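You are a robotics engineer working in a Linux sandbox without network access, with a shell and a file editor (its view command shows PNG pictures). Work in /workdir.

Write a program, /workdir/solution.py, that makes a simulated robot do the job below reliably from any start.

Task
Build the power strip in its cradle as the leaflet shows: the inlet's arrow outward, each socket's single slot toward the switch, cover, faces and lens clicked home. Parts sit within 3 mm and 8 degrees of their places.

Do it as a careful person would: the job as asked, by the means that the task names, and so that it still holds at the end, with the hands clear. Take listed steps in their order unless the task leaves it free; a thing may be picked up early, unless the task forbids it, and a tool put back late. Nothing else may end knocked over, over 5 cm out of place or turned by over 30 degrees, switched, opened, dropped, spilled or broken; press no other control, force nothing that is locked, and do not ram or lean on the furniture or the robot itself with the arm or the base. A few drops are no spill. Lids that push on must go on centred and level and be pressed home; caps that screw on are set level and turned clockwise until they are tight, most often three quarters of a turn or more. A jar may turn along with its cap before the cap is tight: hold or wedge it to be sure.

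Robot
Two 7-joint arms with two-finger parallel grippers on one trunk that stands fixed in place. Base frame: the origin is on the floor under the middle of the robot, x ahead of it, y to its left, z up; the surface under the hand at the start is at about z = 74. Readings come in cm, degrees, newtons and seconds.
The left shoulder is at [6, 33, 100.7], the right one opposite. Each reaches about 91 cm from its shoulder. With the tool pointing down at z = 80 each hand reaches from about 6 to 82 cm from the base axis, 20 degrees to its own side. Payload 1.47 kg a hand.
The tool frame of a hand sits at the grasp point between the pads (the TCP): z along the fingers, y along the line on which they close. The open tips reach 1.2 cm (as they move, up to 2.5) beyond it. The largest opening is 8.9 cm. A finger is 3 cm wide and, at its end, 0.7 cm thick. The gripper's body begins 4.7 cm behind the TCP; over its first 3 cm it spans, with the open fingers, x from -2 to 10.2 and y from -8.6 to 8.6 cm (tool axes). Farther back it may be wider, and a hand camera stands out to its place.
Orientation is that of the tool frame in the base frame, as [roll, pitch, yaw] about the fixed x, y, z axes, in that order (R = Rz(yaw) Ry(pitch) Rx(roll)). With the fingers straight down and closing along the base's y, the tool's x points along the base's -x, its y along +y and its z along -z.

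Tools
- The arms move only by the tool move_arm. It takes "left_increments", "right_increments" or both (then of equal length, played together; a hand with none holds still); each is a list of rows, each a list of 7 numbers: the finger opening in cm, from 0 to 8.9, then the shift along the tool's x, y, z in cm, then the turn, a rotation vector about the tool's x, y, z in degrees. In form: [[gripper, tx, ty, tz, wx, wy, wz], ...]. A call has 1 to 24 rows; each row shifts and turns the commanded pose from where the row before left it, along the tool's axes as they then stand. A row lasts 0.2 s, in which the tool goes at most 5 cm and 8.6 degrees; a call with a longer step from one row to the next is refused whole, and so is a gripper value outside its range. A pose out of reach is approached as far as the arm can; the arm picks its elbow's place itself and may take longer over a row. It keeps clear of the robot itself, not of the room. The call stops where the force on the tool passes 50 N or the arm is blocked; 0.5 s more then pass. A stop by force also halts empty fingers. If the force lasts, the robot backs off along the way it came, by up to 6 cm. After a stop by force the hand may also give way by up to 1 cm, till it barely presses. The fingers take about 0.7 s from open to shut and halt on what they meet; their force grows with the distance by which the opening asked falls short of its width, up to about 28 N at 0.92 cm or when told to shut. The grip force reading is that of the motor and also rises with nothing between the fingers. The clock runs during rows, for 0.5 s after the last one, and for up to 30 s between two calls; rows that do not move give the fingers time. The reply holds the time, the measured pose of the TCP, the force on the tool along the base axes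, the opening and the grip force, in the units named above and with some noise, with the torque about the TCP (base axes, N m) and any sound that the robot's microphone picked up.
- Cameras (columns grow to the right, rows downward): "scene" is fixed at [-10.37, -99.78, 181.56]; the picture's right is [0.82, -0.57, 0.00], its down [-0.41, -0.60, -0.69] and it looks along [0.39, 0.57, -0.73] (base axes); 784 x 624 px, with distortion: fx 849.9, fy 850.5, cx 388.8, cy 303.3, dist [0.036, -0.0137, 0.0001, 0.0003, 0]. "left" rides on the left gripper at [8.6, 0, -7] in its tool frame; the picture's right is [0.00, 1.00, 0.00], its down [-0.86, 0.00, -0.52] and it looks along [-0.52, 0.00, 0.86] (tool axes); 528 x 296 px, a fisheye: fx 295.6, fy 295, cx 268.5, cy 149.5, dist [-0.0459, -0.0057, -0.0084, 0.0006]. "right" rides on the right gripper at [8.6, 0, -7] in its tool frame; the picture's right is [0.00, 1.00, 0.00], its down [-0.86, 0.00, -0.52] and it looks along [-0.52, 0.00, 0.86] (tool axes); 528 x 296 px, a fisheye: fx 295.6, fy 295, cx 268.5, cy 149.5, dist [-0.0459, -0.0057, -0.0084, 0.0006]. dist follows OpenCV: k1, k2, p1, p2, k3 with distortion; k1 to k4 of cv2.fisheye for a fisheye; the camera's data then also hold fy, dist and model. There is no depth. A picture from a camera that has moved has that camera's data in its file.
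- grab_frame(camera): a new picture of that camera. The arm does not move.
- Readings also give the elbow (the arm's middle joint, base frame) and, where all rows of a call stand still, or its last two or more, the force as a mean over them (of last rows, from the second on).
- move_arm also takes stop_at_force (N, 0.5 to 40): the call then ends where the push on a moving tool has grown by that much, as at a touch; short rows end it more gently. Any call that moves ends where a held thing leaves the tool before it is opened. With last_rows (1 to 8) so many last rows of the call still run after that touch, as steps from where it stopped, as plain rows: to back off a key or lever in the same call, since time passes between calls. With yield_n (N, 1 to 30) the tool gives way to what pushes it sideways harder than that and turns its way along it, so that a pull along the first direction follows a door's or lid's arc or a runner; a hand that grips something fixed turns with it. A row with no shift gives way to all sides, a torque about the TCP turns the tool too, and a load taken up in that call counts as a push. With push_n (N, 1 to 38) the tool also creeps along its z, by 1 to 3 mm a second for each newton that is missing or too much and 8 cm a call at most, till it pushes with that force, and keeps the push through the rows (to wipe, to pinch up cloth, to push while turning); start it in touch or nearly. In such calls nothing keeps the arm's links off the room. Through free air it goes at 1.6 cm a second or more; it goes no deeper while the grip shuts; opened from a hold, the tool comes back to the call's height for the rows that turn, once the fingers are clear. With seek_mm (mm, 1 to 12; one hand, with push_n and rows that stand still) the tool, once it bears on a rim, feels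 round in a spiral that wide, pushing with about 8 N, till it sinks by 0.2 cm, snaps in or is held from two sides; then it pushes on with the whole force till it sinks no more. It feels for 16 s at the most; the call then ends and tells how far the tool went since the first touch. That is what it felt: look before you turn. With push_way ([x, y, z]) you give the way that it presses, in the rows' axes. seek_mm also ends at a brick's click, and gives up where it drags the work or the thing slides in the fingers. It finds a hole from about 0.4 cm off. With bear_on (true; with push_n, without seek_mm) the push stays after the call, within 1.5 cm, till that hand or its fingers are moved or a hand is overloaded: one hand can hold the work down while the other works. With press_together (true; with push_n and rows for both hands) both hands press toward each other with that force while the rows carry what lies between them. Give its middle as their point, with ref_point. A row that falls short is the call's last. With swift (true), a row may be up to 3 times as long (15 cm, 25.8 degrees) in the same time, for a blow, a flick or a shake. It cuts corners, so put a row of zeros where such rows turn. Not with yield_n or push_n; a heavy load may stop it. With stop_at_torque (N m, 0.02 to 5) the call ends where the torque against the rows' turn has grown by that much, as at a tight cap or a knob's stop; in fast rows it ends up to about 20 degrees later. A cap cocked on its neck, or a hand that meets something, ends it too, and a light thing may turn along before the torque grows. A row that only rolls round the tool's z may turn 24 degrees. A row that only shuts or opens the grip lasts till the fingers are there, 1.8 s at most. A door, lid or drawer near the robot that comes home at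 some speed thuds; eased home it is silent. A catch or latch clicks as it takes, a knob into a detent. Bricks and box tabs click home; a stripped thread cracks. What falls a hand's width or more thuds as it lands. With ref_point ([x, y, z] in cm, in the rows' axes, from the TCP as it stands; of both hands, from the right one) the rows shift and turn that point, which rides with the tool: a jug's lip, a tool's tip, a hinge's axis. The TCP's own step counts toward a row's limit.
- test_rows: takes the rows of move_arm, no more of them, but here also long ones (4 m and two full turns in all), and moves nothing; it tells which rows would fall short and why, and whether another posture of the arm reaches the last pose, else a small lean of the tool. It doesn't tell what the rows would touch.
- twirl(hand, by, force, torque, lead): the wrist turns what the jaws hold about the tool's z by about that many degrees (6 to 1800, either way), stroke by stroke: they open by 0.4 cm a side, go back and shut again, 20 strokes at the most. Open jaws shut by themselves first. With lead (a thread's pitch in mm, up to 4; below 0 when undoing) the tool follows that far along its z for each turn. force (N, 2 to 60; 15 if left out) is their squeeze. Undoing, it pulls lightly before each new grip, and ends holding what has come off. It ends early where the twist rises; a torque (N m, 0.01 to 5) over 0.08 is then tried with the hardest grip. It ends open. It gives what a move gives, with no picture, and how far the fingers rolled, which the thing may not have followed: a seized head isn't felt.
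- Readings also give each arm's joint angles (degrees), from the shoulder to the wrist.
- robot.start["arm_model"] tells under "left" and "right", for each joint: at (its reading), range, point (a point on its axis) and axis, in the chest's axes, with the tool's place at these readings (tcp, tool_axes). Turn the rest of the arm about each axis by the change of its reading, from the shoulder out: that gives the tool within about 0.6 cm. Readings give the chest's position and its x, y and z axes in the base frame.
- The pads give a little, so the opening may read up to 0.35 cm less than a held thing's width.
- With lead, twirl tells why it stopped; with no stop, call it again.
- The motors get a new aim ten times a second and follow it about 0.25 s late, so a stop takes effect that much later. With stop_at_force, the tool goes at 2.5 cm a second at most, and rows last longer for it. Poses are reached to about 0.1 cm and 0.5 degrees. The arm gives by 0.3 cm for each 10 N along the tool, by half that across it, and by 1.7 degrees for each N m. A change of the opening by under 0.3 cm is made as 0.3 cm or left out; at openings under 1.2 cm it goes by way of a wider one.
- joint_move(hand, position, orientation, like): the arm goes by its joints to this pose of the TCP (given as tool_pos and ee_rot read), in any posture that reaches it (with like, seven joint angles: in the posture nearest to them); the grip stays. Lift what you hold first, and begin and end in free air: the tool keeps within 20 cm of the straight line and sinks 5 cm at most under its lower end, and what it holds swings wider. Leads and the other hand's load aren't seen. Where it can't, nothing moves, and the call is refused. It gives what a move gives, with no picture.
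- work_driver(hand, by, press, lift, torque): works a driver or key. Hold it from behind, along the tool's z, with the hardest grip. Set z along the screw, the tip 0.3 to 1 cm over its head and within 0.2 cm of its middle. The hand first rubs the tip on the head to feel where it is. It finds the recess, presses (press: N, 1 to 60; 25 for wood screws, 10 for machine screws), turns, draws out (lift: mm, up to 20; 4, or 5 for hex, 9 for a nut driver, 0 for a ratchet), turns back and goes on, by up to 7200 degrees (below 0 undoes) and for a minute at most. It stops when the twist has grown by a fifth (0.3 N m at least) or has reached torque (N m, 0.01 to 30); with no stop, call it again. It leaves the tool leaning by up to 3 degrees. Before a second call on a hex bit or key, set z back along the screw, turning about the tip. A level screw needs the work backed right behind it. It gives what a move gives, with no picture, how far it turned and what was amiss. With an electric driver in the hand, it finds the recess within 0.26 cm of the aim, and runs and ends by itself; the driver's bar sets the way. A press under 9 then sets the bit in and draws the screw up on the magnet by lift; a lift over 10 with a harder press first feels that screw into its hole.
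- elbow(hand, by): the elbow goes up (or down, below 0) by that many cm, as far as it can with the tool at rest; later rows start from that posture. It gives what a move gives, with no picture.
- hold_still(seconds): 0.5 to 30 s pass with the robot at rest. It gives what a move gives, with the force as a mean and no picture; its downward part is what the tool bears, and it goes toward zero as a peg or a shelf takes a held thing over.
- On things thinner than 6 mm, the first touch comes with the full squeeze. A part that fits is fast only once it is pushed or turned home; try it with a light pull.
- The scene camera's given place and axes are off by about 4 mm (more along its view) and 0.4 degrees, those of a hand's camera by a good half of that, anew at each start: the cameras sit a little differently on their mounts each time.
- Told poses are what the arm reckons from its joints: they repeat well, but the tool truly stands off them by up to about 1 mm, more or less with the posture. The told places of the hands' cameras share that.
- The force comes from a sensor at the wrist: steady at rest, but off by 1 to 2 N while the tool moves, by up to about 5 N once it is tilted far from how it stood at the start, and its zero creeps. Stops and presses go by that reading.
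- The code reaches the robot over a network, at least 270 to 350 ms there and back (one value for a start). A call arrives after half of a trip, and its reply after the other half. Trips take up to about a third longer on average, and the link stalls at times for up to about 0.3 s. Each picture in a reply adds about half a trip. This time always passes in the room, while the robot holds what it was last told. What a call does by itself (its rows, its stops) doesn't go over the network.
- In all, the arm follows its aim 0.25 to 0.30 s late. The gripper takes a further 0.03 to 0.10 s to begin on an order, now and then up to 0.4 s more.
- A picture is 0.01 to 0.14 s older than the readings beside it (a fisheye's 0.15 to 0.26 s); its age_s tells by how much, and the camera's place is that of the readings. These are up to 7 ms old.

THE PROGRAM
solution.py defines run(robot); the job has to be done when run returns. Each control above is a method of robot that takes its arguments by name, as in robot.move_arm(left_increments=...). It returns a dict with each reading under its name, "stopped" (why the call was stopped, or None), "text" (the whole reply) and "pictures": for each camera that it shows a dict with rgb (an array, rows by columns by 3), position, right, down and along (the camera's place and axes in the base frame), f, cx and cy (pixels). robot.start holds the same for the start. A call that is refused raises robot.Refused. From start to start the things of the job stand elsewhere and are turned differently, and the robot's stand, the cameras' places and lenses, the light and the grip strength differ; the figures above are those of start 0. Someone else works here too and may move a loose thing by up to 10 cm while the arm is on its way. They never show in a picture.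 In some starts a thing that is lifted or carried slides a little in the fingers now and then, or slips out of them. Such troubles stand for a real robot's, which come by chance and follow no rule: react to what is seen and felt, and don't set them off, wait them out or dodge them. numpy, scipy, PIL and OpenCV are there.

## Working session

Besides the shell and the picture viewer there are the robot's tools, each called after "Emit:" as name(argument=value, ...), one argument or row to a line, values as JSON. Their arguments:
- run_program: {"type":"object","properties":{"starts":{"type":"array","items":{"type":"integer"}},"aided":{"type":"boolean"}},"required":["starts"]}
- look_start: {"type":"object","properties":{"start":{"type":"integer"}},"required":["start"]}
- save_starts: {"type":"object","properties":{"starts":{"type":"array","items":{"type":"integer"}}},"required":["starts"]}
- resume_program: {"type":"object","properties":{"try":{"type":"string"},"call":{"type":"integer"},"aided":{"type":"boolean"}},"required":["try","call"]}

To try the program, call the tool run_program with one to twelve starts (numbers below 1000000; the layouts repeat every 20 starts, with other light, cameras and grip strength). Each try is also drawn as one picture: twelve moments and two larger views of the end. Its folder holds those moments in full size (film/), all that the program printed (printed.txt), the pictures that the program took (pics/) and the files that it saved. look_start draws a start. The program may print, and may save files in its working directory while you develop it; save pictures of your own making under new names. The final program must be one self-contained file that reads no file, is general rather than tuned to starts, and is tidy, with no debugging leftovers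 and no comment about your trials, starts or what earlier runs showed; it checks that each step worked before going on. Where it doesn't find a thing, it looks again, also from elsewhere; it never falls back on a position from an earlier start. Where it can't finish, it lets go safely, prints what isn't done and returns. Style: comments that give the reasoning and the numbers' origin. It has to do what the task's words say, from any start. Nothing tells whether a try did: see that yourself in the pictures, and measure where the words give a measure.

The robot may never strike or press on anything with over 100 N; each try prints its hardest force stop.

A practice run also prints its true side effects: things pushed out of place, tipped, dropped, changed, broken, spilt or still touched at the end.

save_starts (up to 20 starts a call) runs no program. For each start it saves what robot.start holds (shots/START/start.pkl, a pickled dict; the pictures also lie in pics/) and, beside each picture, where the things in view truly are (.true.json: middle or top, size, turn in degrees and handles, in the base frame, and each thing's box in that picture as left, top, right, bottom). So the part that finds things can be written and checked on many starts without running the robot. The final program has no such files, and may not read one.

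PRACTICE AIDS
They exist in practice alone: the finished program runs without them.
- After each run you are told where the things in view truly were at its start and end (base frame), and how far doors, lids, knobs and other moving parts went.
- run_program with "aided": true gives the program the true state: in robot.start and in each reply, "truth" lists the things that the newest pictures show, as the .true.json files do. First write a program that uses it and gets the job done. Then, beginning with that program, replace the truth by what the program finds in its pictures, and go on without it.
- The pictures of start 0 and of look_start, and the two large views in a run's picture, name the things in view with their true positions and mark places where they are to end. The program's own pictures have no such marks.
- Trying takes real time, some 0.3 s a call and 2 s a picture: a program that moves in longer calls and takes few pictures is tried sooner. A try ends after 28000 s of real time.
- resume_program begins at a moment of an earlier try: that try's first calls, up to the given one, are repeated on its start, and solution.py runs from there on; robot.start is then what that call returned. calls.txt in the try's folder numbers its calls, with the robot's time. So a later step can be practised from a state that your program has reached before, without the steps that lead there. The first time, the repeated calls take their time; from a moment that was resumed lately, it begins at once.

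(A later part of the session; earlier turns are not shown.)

View /tmp/a.png

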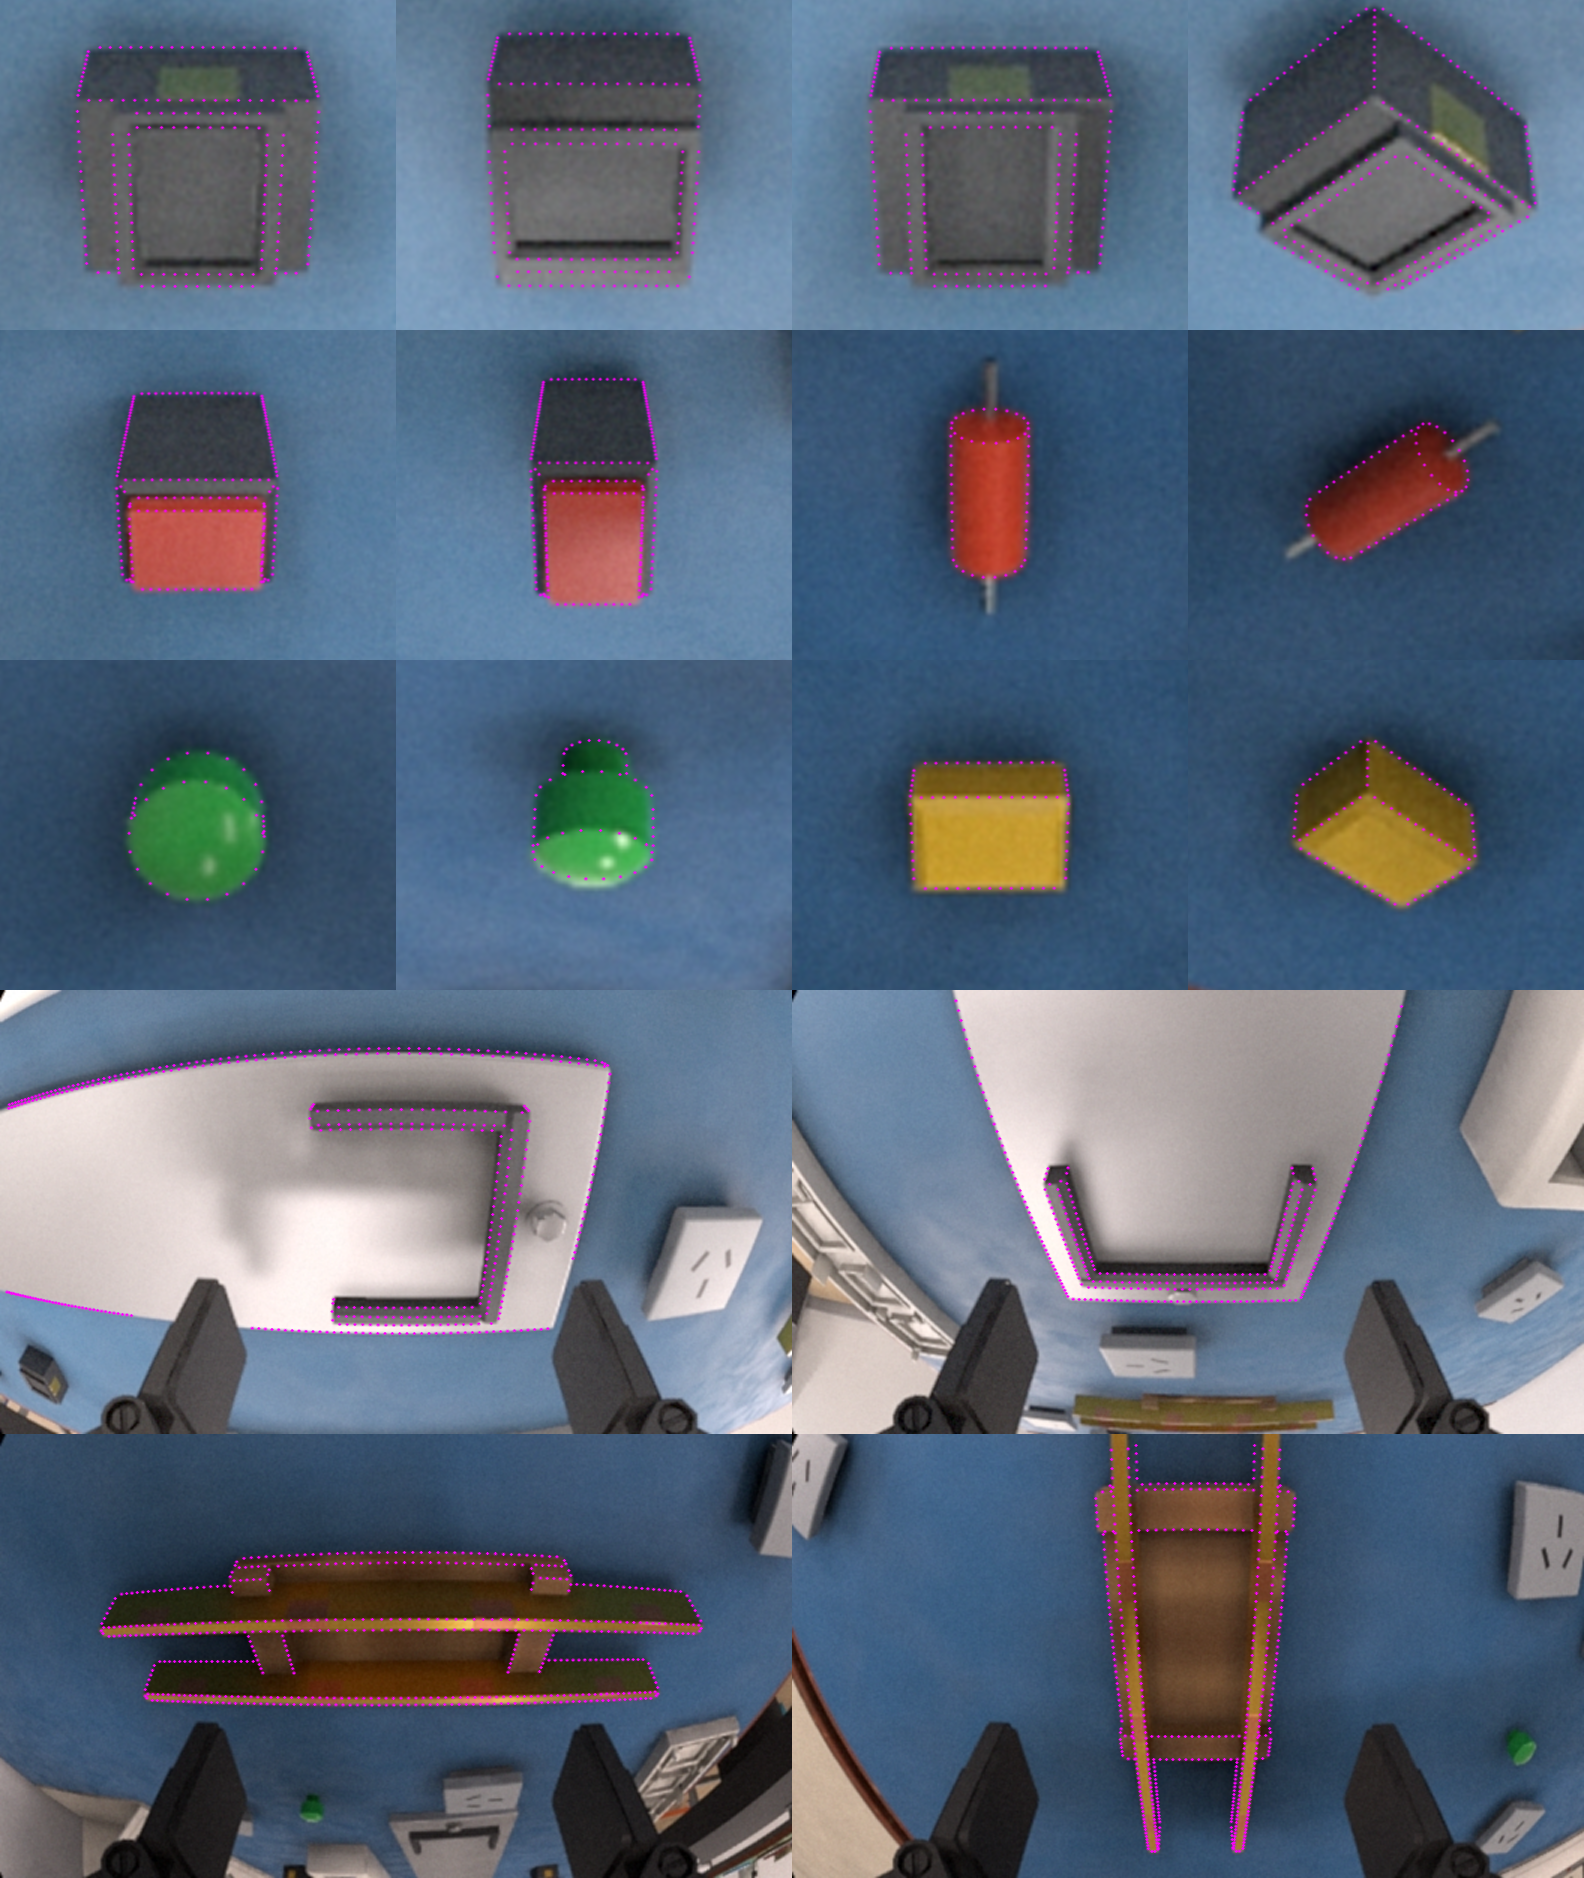

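```bash
cd /workdir; ls -la . src dev runs; cat src/a_base.py src/b_vision.py src/c_arm.py
```

```text
.:
total 40
drwxr-xr-x  8 agent agent 4096 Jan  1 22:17 .
drwxr-xr-x 22 root  root  4096 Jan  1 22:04 ..
drwxr-xr-x  2 agent agent 4096 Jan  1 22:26 dev
drwxr-xr-x  2 agent agent 4096 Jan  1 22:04 pics
drwxr-xr-x  7 agent agent 4096 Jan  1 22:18 runs
drwxr-xr-x 22 agent agent 4096 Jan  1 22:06 shots
-rw-r--r--  1 agent agent 5602 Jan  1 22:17 solution.py
drwxr-xr-x  2 agent agent 4096 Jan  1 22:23 src
drwxr-xr-x  3 agent agent 4096 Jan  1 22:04 start0

dev:
total 68
drwxr-xr-x 2 agent agent 4096 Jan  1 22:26 .
drwxr-xr-x 8 agent agent 4096 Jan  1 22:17 ..
-rw-r--r-- 1 agent agent  614 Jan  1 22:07 e1.py
-rw-r--r-- 1 agent agent 1611 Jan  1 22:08 e2.py
-rw-r--r-- 1 agent agent 1384 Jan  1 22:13 e3.py
-rw-r--r-- 1 agent agent 1495 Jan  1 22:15 e4.py
-rw-r--r-- 1 agent agent 2028 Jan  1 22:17 e5.py
-rw-r--r-- 1 agent agent 2098 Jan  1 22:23 fit1.pkl
-rw-r--r-- 1 agent agent 1393 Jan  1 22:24 fit2.pkl
-rw-r--r-- 1 agent agent 5360 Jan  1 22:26 fit3.pkl
-rw-r--r-- 1 agent agent 2086 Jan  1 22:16 geo.py
-rw-r--r-- 1 agent agent 2445 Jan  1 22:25 m0.py
-rw-r--r-- 1 agent agent 5059 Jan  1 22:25 m1.py
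-rw-r--r-- 1 agent agent 2604 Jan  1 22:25 m2.py
-rw-r--r-- 1 agent agent 3574 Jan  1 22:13 xlib.py

runs:
total 28
drwxr-xr-x 7 agent agent 4096 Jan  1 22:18 .
drwxr-xr-x 8 agent agent 4096 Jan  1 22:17 ..
drwxr-xr-x 4 agent agent 4096 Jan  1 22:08 002_start0
drwxr-xr-x 4 agent agent 4096 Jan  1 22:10 003_start0
drwxr-xr-x 4 agent agent 4096 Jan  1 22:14 004_start0
drwxr-xr-x 4 agent agent 4096 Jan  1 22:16 005_start0
drwxr-xr-x 4 agent agent 4096 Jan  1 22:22 006_start0

src:
total 28
drwxr-xr-x 2 agent agent  4096 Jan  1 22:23 .
drwxr-xr-x 8 agent agent  4096 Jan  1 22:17 ..
-rw-r--r-- 1 agent agent  1576 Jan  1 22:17 a_base.py
-rw-r--r-- 1 agent agent 11276 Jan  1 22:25 b_vision.py
-rw-r--r-- 1 agent agent  2633 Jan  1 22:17 c_arm.py
import itertools

import cv2
import numpy as np
from scipy.spatial import ConvexHull
from scipy.spatial.transform import Rotation

# --------------------------------------------------------------------------------------------------
# Poses are 4 x 4 matrices; lengths are in cm and angles in degrees.
# --------------------------------------------------------------------------------------------------

inv = np.linalg.inv
norm = np.linalg.norm


def shift(x=0.0, y=0.0, z=0.0):
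    T = np.eye(4)
    T[:3, 3] = x, y, z
    return T


def turn(x=0.0, y=0.0, z=0.0):
    """The pose turned by a rotation vector."""
    T = np.eye(4)
    T[:3, :3] = cv2.Rodrigues(np.radians(np.array([x, y, z], float)))[0]
    return T


def twist(v):
    """Six numbers (shift, rotation vector) as a pose."""
    return shift(*v[:3]) @ turn(*v[3:])


def untwist(T):
    return np.r_[T[:3, 3], Rotation.from_matrix(T[:3, :3]).as_rotvec(degrees=True)]


def apply(T, points):
    return np.asarray(points, float) @ T[:3, :3].T + T[:3, 3]


def wrap(angle):
    return (angle + 180.0) % 360.0 - 180.0


def heading(T):
    """The turn about the vertical, read from the y axis, which a lean of the tool leaves level."""
    return np.degrees(np.arctan2(-T[0, 1], T[1, 1]))


def tool_pose(position, yaw, lean=0.0):
    """Fingers down. At yaw 0 the camera is on the -x side; a lean above 0 lifts it over the tips."""
    return shift(*position) @ turn(z=yaw) @ turn(y=180.0 + lean)


def lean_of(T):
    R = (turn(z=-heading(T)) @ T)[:3, :3]
    return np.degrees(np.arctan2(-R[0, 2], -R[2, 2]))


# --------------------------------------------------------------------------------------------------
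# Seeing: the edges of a known shape are fitted to the edges in the pictures
# --------------------------------------------------------------------------------------------------

def box(sx, sy, z0, z1, x=0.0, y=0.0, bevel=(0, 0, 0, 0), bevel_height=0.0):
    """The corners of a box; bevel draws its top in on the -x, +x, -y and +y side."""
    xs, ys = (x - sx / 2, x + sx / 2), (y - sy / 2, y + sy / 2)
    top = itertools.product((xs[0] + bevel[0], xs[1] - bevel[1]), (ys[0] + bevel[2], ys[1] - bevel[3]), (z1,))
    return np.array(list(itertools.product(xs, ys, (z0, z1 - bevel_height))) + list(top))


def drum(radius, z0, z1, sides=20):
    a = np.arange(sides) * 2 * np.pi / sides
    return np.array([(radius * np.cos(t), radius * np.sin(t), z) for t in a for z in (z0, z1)])


def outline(corners, z):
    """A printed polygon on a level face, as a list of lines."""
    points = [np.array([x, y, z], float) for x, y in corners]
    return list(zip(points, points[1:] + points[:1]))


def hidden(planes, eye, points):
    """Which points lie behind or inside one of the convex solids given by their planes (solids, n, 4)."""
    at_points = planes[..., :3] @ points.T.astype(np.float32) + planes[..., 3:]
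    rate = (planes[..., :3] @ eye.astype(np.float32) + planes[..., 3])[..., None] - at_points
    cross = -at_points / np.where(np.abs(rate) < 1e-6, 1e-6, rate)
    enter = np.where(rate <= -1e-6, cross, 0).max(1)
    leave = np.where(rate > -1e-6, cross, 1).min(1)
    return (enter < leave).any(0)


class Shape:
    """Convex solids, and points along their edges and along lines printed on their level faces."""

    def __init__(self, solids, lines=(), step=0.15, plain=(), rounding=0.0):
        """Solids numbered in plain only hide things; rounding is the radius of the first solid's edges."""
        self.solids = solids
        corners = np.vstack(solids)
        self.low, self.high = corners.min(0), corners.max(0)
        hulls = [ConvexHull(s) for s in solids]
        faces = [np.unique(h.equations.round(5), axis=0) for h in hulls]
        most = max(map(len, faces))
        planes = np.array([np.vstack([f] + [f[:1]] * (most - len(f))) for f in faces], np.float32)
        self.planes = planes + np.float32([0, 0, 0, 0.012])  # drawn in, so that no edge hides itself
        self.bounds = np.float32([np.c_[np.vstack([np.eye(3), -np.eye(3)]), np.r_[-self.high, self.low]]])
        up = np.array([0, 0, 1.0])
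        edges = [(a, b, up, up, -1) for a, b in lines]
        for k, h in enumerate(hulls):
            for i, j in zip(np.repeat(np.arange(len(h.simplices)), 3), h.neighbors.ravel()):
                n1, n2 = h.equations[i, :3], h.equations[j, :3]
                if i < j and n1 @ n2 < 0.9999 and k not in plain:
                    edges.append((*h.points[np.intersect1d(h.simplices[i], h.simplices[j])], n1, n2, k))
        rows = []
        for number, (a, b, n1, n2, k) in enumerate(edges):
            length = norm(b - a)
            margin = min(0.08, length / 2)  # corners are blurred
            n = int((length - 2 * margin) / step) + 1
            for t in margin + (np.arange(n) + 0.5) / n * (length - 2 * margin):
                rows.append(np.r_[a + (b - a) * t / length, (b - a) / length, n1, n2, k, number])
        rows = np.array(rows).reshape(-1, 14)
        # Where an edge runs in or along another solid there is no line to be seen.
        inside = (planes[..., :3] @ rows[:, :3].T + planes[..., 3:]).max(1) < 0.01
        rows = rows[(inside.sum(0) <= 1) | (rows[:, 12] < 0)]
        self.points, self.tangents, self.side1, self.side2 = np.split(rows[:, :12], 4, axis=1)
        self.edge_number = rows[:, 13].astype(int)
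        self.rounding = rounding * (rows[:, 12:13] == 0)
        # The facets of a round thing show only at its outline.
        self.smooth = ((self.side1 * self.side2).sum(1) > 0.9) & (rows[:, 12] >= 0)

    def visible(self, eye):
        """The edge points seen from eye (in the shape's own frame): their numbers and where they show."""
        sight = eye - self.points
        front1, front2 = (sight * self.side1).sum(1) > 0, (sight * self.side2).sum(1) > 0
        index = np.flatnonzero(np.where(self.smooth, front1 != front2, front1 | front2))
        index = index[~hidden(self.planes, eye, self.points[index])]
        # A rounded edge shows where the sight line grazes it, or else half way round.
        corner = (self.side1 + self.side2)[index]
        graze = np.cross(self.tangents[index], sight[index])
        graze *= np.sign((graze * corner).sum(1, keepdims=True))
        out = np.where((front1 != front2)[index, None], graze, corner)
        out /= norm(out, axis=1, keepdims=True) + 1e-9
        return index, self.points[index] + self.rounding[index] * (out - corner)


def sample(image, uv):
    """The image's values at pixel places of any shape."""
    flat = uv.reshape(-1, 2).astype(np.float32)
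    grid = np.resize(flat, (len(flat) // 256 + 1, 256, 2))
    values = cv2.remap(image, grid, None, cv2.INTER_LINEAR, borderMode=cv2.BORDER_REPLICATE)
    return values.reshape(grid.shape[0] * 256, -1)[:len(flat)].reshape(uv.shape[:-1] + image.shape[2:])


class View:
    """One picture. arm.lens is the error of the camera's told place, which calibrating finds."""

    def __init__(self, picture, arm=None):
        self.arm, self.data = arm, picture
        self.rgb = np.asarray(picture["rgb"])[..., :3]
        self.image = cv2.GaussianBlur(self.rgb.astype(np.float32), (0, 0), 0.6)
        self.told = shift(*picture["position"])
        axes = np.array([picture["right"], picture["down"], picture["along"]], float).T
        self.told[:3, :3] = Rotation.from_matrix(axes).as_matrix()
        self.tool = self.told @ inv(arm.mount) if arm else None
        self.width = arm.width if arm else None
        self.screens = []  # (shape, pose) of what may stand in front of the thing looked at

    @property
    def pose(self):
        return self.told @ twist(self.arm.lens) if self.arm else self.told

    def pixels(self, q):
        """Points in the camera's frame to pixels, by OpenCV's two lens models."""
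        c, k = self.data, self.data["dist"]
        x, y, z = q[..., 0], q[..., 1], q[..., 2]
        if c["model"] == "fisheye":
            r = np.hypot(x, y) + 1e-9
            a = np.minimum(np.arctan2(r, z), 1.35)  # the polynomial turns back beyond that
            b = a * a
            s = a * (1 + b * (k[0] + b * (k[1] + b * (k[2] + b * k[3])))) / r
            x, y = x * s, y * s
        else:
            x, y = x / z, y / z
            b = np.minimum(x * x + y * y, 1.0)
            s = 1 + b * (k[0] + b * (k[1] + b * k[4]))
            x, y = (x * s + 2 * k[2] * x * y + k[3] * (b + 2 * x * x),
                    y * s + 2 * k[3] * x * y + k[2] * (b + 2 * y * y))
        return np.stack([x * c["f"] + c["cx"], y * c["fy"] + c["cy"]], -1)

    def project(self, points):
        return self.pixels(apply(inv(self.pose), points))

    def within(self, uv, margin=4):
        rows, columns = self.rgb.shape[:2]
        return ((uv > margin) & (uv < (columns - 1 - margin, rows - 1 - margin))).all(-1)

    def screened(self, points):
        """Which points (base frame) are behind the screens."""
        behind = np.zeros(len(points), bool)
        eye = self.pose[:3, 3]
        for shape, pose in self.screens:
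            back = inv(pose)
            local, local_eye = apply(back, points), apply(back, eye)
            near = np.flatnonzero(hidden(shape.bounds, local_eye, local) & ~behind)
            behind[near] = hidden(shape.planes, local_eye, local[near])
        return behind

    def edge_offsets(self, uv, normal, reach):
        """How far along each normal the likeliest edge lies (pixels), and its contrast."""
        steps = np.arange(-np.ceil(reach) - 1.5, np.ceil(reach) + 1.75, 0.5)
        along = normal[:, ::-1] * (1, -1)
        line = uv[:, None] + steps[None, :, None] * normal[:, None]
        profile = sum(sample(self.image, line + s * along[:, None]) for s in (-1.0, 0.0, 1.0)) / 3
        slope = norm(profile[:, 2:] - profile[:, :-2], axis=-1)
        before, peak, after = slope[:, :-2], slope[:, 1:-1], slope[:, 2:]
        merit = np.sqrt(peak) * np.exp(-(steps[2:-2] / reach) ** 2) * ((peak >= before) & (peak > after))
        best = (np.arange(len(uv)), merit.argmax(1))
        bend = np.minimum(before[best] - 2 * peak[best] + after[best], -1e-6)
        offset = steps[2:-2][best[1]] + np.clip(0.25 * (before[best] - after[best]) / bend, -0.5, 0.5)
        return offset, peak[best] * (merit[best] > 0)


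def seen_edges(view, shape, in_camera):
    """The shape's edge points that the view shows: numbers, places, pixels and normals in the picture."""
    index, local = shape.visible(inv(in_camera)[:3, 3])
    points = apply(in_camera, local)
    uv = view.pixels(points)
    along = view.pixels(points + 0.01 * shape.tangents[index] @ in_camera[:3, :3].T) - uv
    length = norm(along, axis=1)
    keep = view.within(uv) & (length * norm(points, axis=1) > 0.003 * view.data["f"])  # not seen end on
    keep[keep] = ~view.screened(apply(view.pose, points[keep]))
    return index[keep], local[keep], uv[keep], along[keep, ::-1] * (1, -1) / length[keep, None]


def fit_edges(terms, spread, reaches=(5, 4, 3, 2, 1.5, 1.5), start=None):
    """Find the numbers x that lay the shapes' edges on the pictures' edges.

    Each term is (view, shape, function from x to the shape's pose in the camera's frame); spread is how
    far each number is expected from zero. Gives x, its standard error, and for each term the count of
    edge points in view and of those found within a pixel.
    """
    spread = np.asarray(spread, float)
    x = np.zeros(len(spread)) if start is None else np.array(start, float)
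    for reach in reaches:
        rows, misses, weights, counts = [np.zeros((0, len(x)))], [[]], [[]], []
        for view, shape, place in terms:
            T = place(x)
            index, local, uv, normal = seen_edges(view, shape, T)
            if len(index) == 0:
                counts.append((0, 0))
                continue
            offset, contrast = view.edge_offsets(uv, normal, reach)
            J = np.zeros((len(index), len(x)))
            for i, dx in enumerate(np.eye(len(x)) * 1e-3):
                moved = place(x + dx)
                if (moved != T).any():
                    J[:, i] = ((view.pixels(apply(moved, local)) - uv) * normal).sum(1) * 1e3
            rows.append(J)
            misses.append(offset)
            weights.append(np.clip((contrast - 2.0) / 12.0, 0, 1))  # grain alone gives about 2
            counts.append((len(index), int(((np.abs(offset) < 1.0) & (contrast > 5)).sum())))
        J, miss, weight = np.vstack(rows), np.concatenate(misses), np.concatenate(weights)
        step = np.zeros(len(x))
        for _ in range(4):
            w = weight / (1 + ((miss - J @ step) / (0.35 * reach)) ** 2) ** 2
            H = J.T @ (J * w[:, None]) + np.diag(spread ** -2.0)
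            step = np.linalg.solve(H, J.T @ (w * miss) - x / spread ** 2)
        x += step
    return x, np.sqrt(np.diag(inv(H))), np.array(counts)


# --------------------------------------------------------------------------------------------------
# The arms
# --------------------------------------------------------------------------------------------------

class Trouble(Exception):
    """A step did not work out; the text says how."""


class Kinematics:
    """One arm, from robot.start["arm_model"], used with its elbow straight up (third joint at 0)."""

    def __init__(self, start, hand):
        model = start["arm_model"][hand]
        chest = np.eye(4)
        chest[:3, :3] = np.array(start["chest axes"], float).T
        chest[:3, 3] = start["chest position"]
        self.at = np.array(model["at"], float)
        self.limits = np.array(model["range"], float)
        self.points = apply(chest, model["point"])
        self.axes = np.array(model["axis"], float) @ chest[:3, :3].T
        self.axes /= norm(self.axes, axis=1, keepdims=True)
        self.tool = shift(*model["tcp"])
        self.tool[:3, :3] = Rotation.from_matrix(np.array(model["tool_axes"], float).T).as_matrix()
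        self.tool = chest @ self.tool
        self.shoulder = self.points[0]

    def forward(self, q):
        """The tool's pose, and a point and the axis of each joint."""
        steps = Rotation.from_rotvec(self.axes * np.radians(q - self.at)[:, None]).as_matrix()
        T, points, axes = np.eye(4), np.zeros((7, 3)), np.zeros((7, 3))
        for i, step in enumerate(steps):
            points[i], axes[i] = apply(T, self.points[i]), T[:3, :3] @ self.axes[i]
            T[:3, 3] = points[i] - T[:3, :3] @ step @ self.points[i]
            T[:3, :3] = T[:3, :3] @ step
        return T @ self.tool, points, axes

    def solve(self, T):
        """Joint angles for the pose, or None (damped least squares from a half-bent arm)."""
        d = T[:3, 3] - self.shoulder
        q = np.array([np.degrees(np.arctan2(d[1], d[0])) * self.axes[0, 2], 0, 0, 100, 0, 80, 0.0])
        now, _, axes = self.forward(q)
        q[6] = wrap((heading(T) - heading(now)) * np.sign(axes[6, 2]))
        for _ in range(30):
            now, points, axes = self.forward(q)
            error = np.r_[T[:3, 3] - now[:3, 3], 30 * cv2.Rodrigues(T[:3, :3] @ now[:3, :3].T)[0][:, 0]]
            if norm(error) < 0.03:
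                return wrap(q + 5.0) - 5.0 * (np.arange(7) < 7) if q[6] < 170 and q[6] > -170 else wrap(q)
            J = np.vstack([np.cross(axes, now[:3, 3] - points).T, 30 * axes.T])
            J[:, 2] = 0
            step = np.degrees(J.T @ np.linalg.solve(J @ J.T + 0.5 * np.eye(6), error))
            q += step * min(1.0, 25 / np.abs(step).max())
        return None
```

```bash
cd /workdir; cat dev/xlib.py; cat dev/m2.py; cat dev/geo.py
```

```text
import numpy as np, cv2, pickle
from scipy.spatial.transform import Rotation as Rot
def Rz(a): return Rot.from_euler('z',a,degrees=True).as_matrix()
def Ry(a): return Rot.from_euler('y',a,degrees=True).as_matrix()
def Rx(a): return Rot.from_euler('x',a,degrees=True).as_matrix()
DOWN=np.diag([-1.,1,-1])
class X:
    def __init__(s,robot):
        s.r=robot; s.last=robot.start; s.g={h:8.9 for h in('left','right')}; s.n=0; s.log=[]
    def pose(s,h):
        return np.array(s.last[h+'_tool_pos'],float),Rot.from_euler('xyz',s.last[h+'_ee_rot'],degrees=True).as_matrix()
    def go(s,h,p,R,g=None,step=4.5,**kw):
        p0,R0=s.pose(h); p=np.array(p,float)
        if g is not None: s.g[h]=g
        rv=Rot.from_matrix(R0.T@R).as_rotvec(degrees=True)
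        n=int(max(1,np.ceil(np.linalg.norm(p-p0)/step),np.ceil(np.linalg.norm(rv)/8)))
        rows=[];Rc=R0
        for i in range(n):
            rows.append([s.g[h]]+list(map(float,Rc.T@(p-p0)/n))+list(map(float,rv/n)))
            Rc=Rc@Rot.from_rotvec(rv/n,degrees=True).as_matrix()
        for k in range(0,n,24):
            s.last=s.r.move_arm(**{h+'_increments':rows[k:k+24]},**kw)
            if s.last['stopped']: print('STOP',s.last['stopped']); break
        p1,R1=s.pose(h)
        print(h,'t',s.last['time_s'],'err',np.round(p1-p,2),np.round(Rot.from_matrix(R1@R.T).as_rotvec(degrees=True),2),'F',s.last[h+'_wrist_force'],'w',s.last[h+'_gripper_width'],s.last[h+'_grip_force'],'J',s.last[h+'_joint angles'],list(s.last.get('pictures',{})))
        return s.last
    def shot(s,c,name=None):
        r=s.r.grab_frame(camera=c); p=dict(r['pictures'][c]); p['name']=name
        if c!='scene': p['tool']=s.pose(c)
        s.log.append(p); return p
    def save(s): pickle.dump(s.log,open('log.pkl','wb'))
class Kin:
    def __init__(s,robot,h):
        m=robot.start['arm_model'][h]; s.at=np.array(m['at']); s.lim=np.array(m['range'])
        A=np.array(robot.start['chest axes'],float).T; o=np.array(robot.start['chest position'])
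        s.pt=np.array(m['point'])@A.T+o; s.ax=np.array(m['axis'])@A.T; s.ax/=np.linalg.norm(s.ax,axis=1)[:,None]
        s.p0=A@np.array(m['tcp'])+o; s.R0=A@np.array(m['tool_axes']).T; s.h=h
    def fk(s,q):
        R=np.eye(3);t=np.zeros(3);P=[];A=[]
        M=Rot.from_rotvec(s.ax*np.radians(q-s.at)[:,None]).as_matrix()
        for i in range(7):
            P.append(R@s.pt[i]+t);A.append(R@s.ax[i])
            t=t+R@(s.pt[i]-M[i]@s.pt[i]);R=R@M[i]
        return R@s.p0+t,R@s.R0,np.array(P),np.array(A)
    def ik(s,p,R):
        az=np.degrees(np.arctan2(p[1]-s.pt[0][1],p[0]-s.pt[0][0]))
        q=np.array([az*s.ax[0][2],0,0,100,0,90,0.])
        _,R1,_,A=s.fk(q)
        d=np.degrees(np.arctan2(R[1,1],R[0,1])-np.arctan2(R1[1,1],R1[0,1]))
        q[6]=(d*np.sign(A[6][2])+180)%360-180
        for it in range(60):
            p1,R1,P,A=s.fk(q)
            e=np.r_[p-p1,30*Rot.from_matrix(R@R1.T).as_rotvec()]
            if np.linalg.norm(e)<0.02: 
                q[6]=(q[6]+180)%360-180; return q
            J=np.vstack([np.cross(A,p1-P).T,30*A.T]); J[:,2]=0
            dq=np.degrees(J.T@np.linalg.solve(J@J.T+1*np.eye(6),e))
            q+=dq*min(1,20/np.abs(dq).max())
        return None
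def jm(x,h,p,R):
    k=Kin(x.r,h); q=k.ik(np.array(p,float),R); t=x.last['time_s']
    x.last=x.r.joint_move(hand=h,position=list(map(float,p)),orientation=list(map(float,Rot.from_matrix(R).as_euler('xyz',degrees=True))),like=list(map(float,q)))
    print('JM',h,np.round(q,1),x.last[h+'_joint angles'],np.round(x.pose(h)[0]-p,2),'dt',x.last['time_s']-t,x.last['stopped'])
exec(open('/workdir/dev/m1.py').read())
R=lambda n:[v for v in by(n) if v.arm is ARM['right']]
Lf=lambda n:[v for v in by(n) if v.arm is ARM['left']]
def frame(sx,sy,t,z0,z1,x=0,y=0):
    return [box(t,sy+2*t,z0,z1,x+s*(sx+t)/2,y) for s in(-1,1)]+[box(sx+2*t,t,z0,z1,x,y+s*(sy+t)/2) for s in(-1,1)]
def b_shell(p):
    so=[box(p['sx']-.1,p['sy']-.1,0.05,p['zf'])]+frame(p['sx']-2*p['tw'],p['sy']-2*p['tw'],p['tw'],0,p['zr'])
    so+=frame(p['ix'],p['iy'],p['t'],.1,p['iz'],p['xi'])+frame(p['wx'],p['wy'],p['t'],.1,p['wz'],p['xw'])+frame(p['rx'],p['ry'],p['t'],.1,p['rz'],p['xr'])
    for k in range(4): so+=frame(p['bx'],p['by'],p['t'],.1,p['bz'],p['x0']+k*p['pitch'])
    for s in(-1,1):
        for x in ('t1','t2'): so.append(box(p['tl'],p['tt'],.2,p['tz'],p[x],s*p['ty']))
        for x in ('c1','c2'):
            for y in('cy1','cy2'): so.append(box(p['cl'],p['ct'],.2,p['cz'],p[x],s*p[y]))
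        for x in ('e1','e2'): so.append(box(p['et'],p['el'],.2,p['ez'],p[x],s*p['ey']))
        for x in(-1,1): so.append(box(p['ps'],p['ps'],.2,p['pz'],x*p['px'],s*p['py']))
    return so,[]
def b_face(p): return [box(p['sx'],p['sy'],p['z0'],p['z1']),box(p['ax'],p['ay'],0,p['z0'])],rect(p['l'],p['w'],p['zs'],p['x1'])+rect(p['l'],p['w'],p['zs'],p['x2'],p['y2'],p['a'])+rect(p['l'],p['w'],p['zs'],p['x2'],-p['y2'],-p['a'])
def b_cover(p): return [box(p['sx'],p['sy'],0,p['z1'])],sum([rect(p['hx'],p['hy'],p['zh'],p['x0']+k*p['pitch']) for k in range(4)],[])+rect(p['lx'],p['lx'],p['zh'],p['xl'])+rect(p['wx'],p['wy'],p['zh'],p['xw'])
def b_cradle(p):
    so=[box(p['sx'],p['sy'],0,p['z1'])]
    for s in(-1,1):
        so.append(box(p['gx1']-p['gx0'],2*p['gy1'],p['z1'],p['gz'],s*(p['gx0']+p['gx1'])/2,0,((p['bv'],0,0,0) if s>0 else (0,p['bv'],0,0)),p['bh']))
        for u in(-1,1): so.append(box(p['gx0']+.2-p['gxa'],p['gy1']-p['gy0'],p['z1'],p['gz'],s*(p['gx0']+.2+p['gxa'])/2,u*(p['gy0']+p['gy1'])/2,((0,0,p['bv'],0) if u>0 else (0,0,0,p['bv'])),p['bh']))
    return so,rect(p['mx'],p['my'],p['zm'],p['x'],p['y'])
def b_block(p): return [box(p['sx'],p['sy'],0,p['z0'])]+frame(p['ix'],p['iy'],p['t'],p['z0'],p['z1']),[]
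def b_switch(p): return [box(p['sx'],p['sy'],0,p['z0'],0,0,(p['bv'],)*4,p['bh']),box(p['rx'],p['ry'],p['z0'],p['z1'])],[]
def b_res(p): return [drum(p['r'],-p['l']/2,p['l']/2)[:,[0,2,1]]+[0,0,p['z']]],[]
def b_lens(p): return [drum(p['r'],p['z0'],p['z1']),drum(p['rs'],0,p['z0'])],[]
def b_rails(p):
    so=[box(p['l'],p['t'],p['z0'],p['z1'],0,s*p['y']) for s in(-1,1)]+[box(p['bx'],p['by'],0,p['z0'])]+[box(p['cx'],p['cy'],p['z0'],p['cz'],s*p['x']) for s in(-1,1)]
    return so,[]
import numpy as np, cv2, pickle, json
def ray(p,uv):
    uv=np.asarray(uv,float).reshape(-1,1,2)
    K=np.array([[p['f'],0,p['cx']],[0,p['fy'],p['cy']],[0,0,1]])
    d=np.array(p['dist'],float)
    if p['model']=='fisheye': n=cv2.fisheye.undistortPoints(uv,K,d).reshape(-1,2)
    else: n=cv2.undistortPoints(uv,K,d).reshape(-1,2)
    return n[:,:1]*np.array(p['right'])+n[:,1:]*np.array(p['down'])+np.array(p['along'])
def hit(p,uv,z):
    r=ray(p,uv); o=np.array(p['position'])
    return o+r*((z-o[2])/r[:,2:])
def proj(p,P):
    P=np.asarray(P,float); sh=P.shape[:-1]
    q=(P.reshape(-1,3)-np.array(p['position']))@np.array([p['right'],p['down'],p['along']]).T
    d=p['dist']
    if p['model']=='fisheye':
        r=np.hypot(q[:,0],q[:,1])+1e-12; th=np.arctan2(r,q[:,2]); t2=th*th
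        s=th*(1+t2*(d[0]+t2*(d[1]+t2*(d[2]+t2*d[3]))))/r
        x,y=q[:,0]*s,q[:,1]*s
    else:
        a,b=q[:,0]/q[:,2],q[:,1]/q[:,2]; r2=a*a+b*b
        s=1+r2*(d[0]+r2*(d[1]+r2*d[4]))
        x=a*s+2*d[2]*a*b+d[3]*(r2+2*a*a); y=b*s+d[2]*(r2+2*b*b)+2*d[3]*a*b
    return np.stack([x*p['f']+p['cx'],y*p['fy']+p['cy']],-1).reshape(sh+(2,))
def ortho(p,c,yaw,z,xr,yr,s=100,grid=True,gain=None):
    a=np.radians(yaw); ex=np.array([np.cos(a),np.sin(a),0]); ey=np.array([-np.sin(a),np.cos(a),0])
    xs=np.arange(xr[0],xr[1],1/s); ys=np.arange(yr[1],yr[0],-1/s)
    P=np.array([c[0],c[1],z])+xs[None,:,None]*ex+ys[:,None,None]*ey
    uv=proj(p,P).astype(np.float32)
    im=cv2.remap(p['rgb'],uv[...,0],uv[...,1],cv2.INTER_CUBIC)
    if gain: im=np.clip((im.astype(float)-gain[0])*255/(gain[1]-gain[0]),0,255).astype(np.uint8)
    if grid:
        for x in np.arange(np.ceil(xr[0]*2)/2,xr[1],0.5):
            for y in np.arange(np.ceil(yr[0]*2)/2,yr[1],0.5):
                cv2.circle(im,(int(round((x-xr[0])*s)),int(round((yr[1]-y)*s))),2 if x%1==0 and y%1==0 else 1,(255,0,0),-1)
            if x%1==0: cv2.putText(im,'%d'%x,(int((x-xr[0])*s)-8,14),0,.5,(255,255,0),1)
        for y in np.arange(np.ceil(yr[0]),yr[1]): cv2.putText(im,'%d'%y,(2,int((yr[1]-y)*s)+5),0,.5,(255,255,0),1)
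    return im
```

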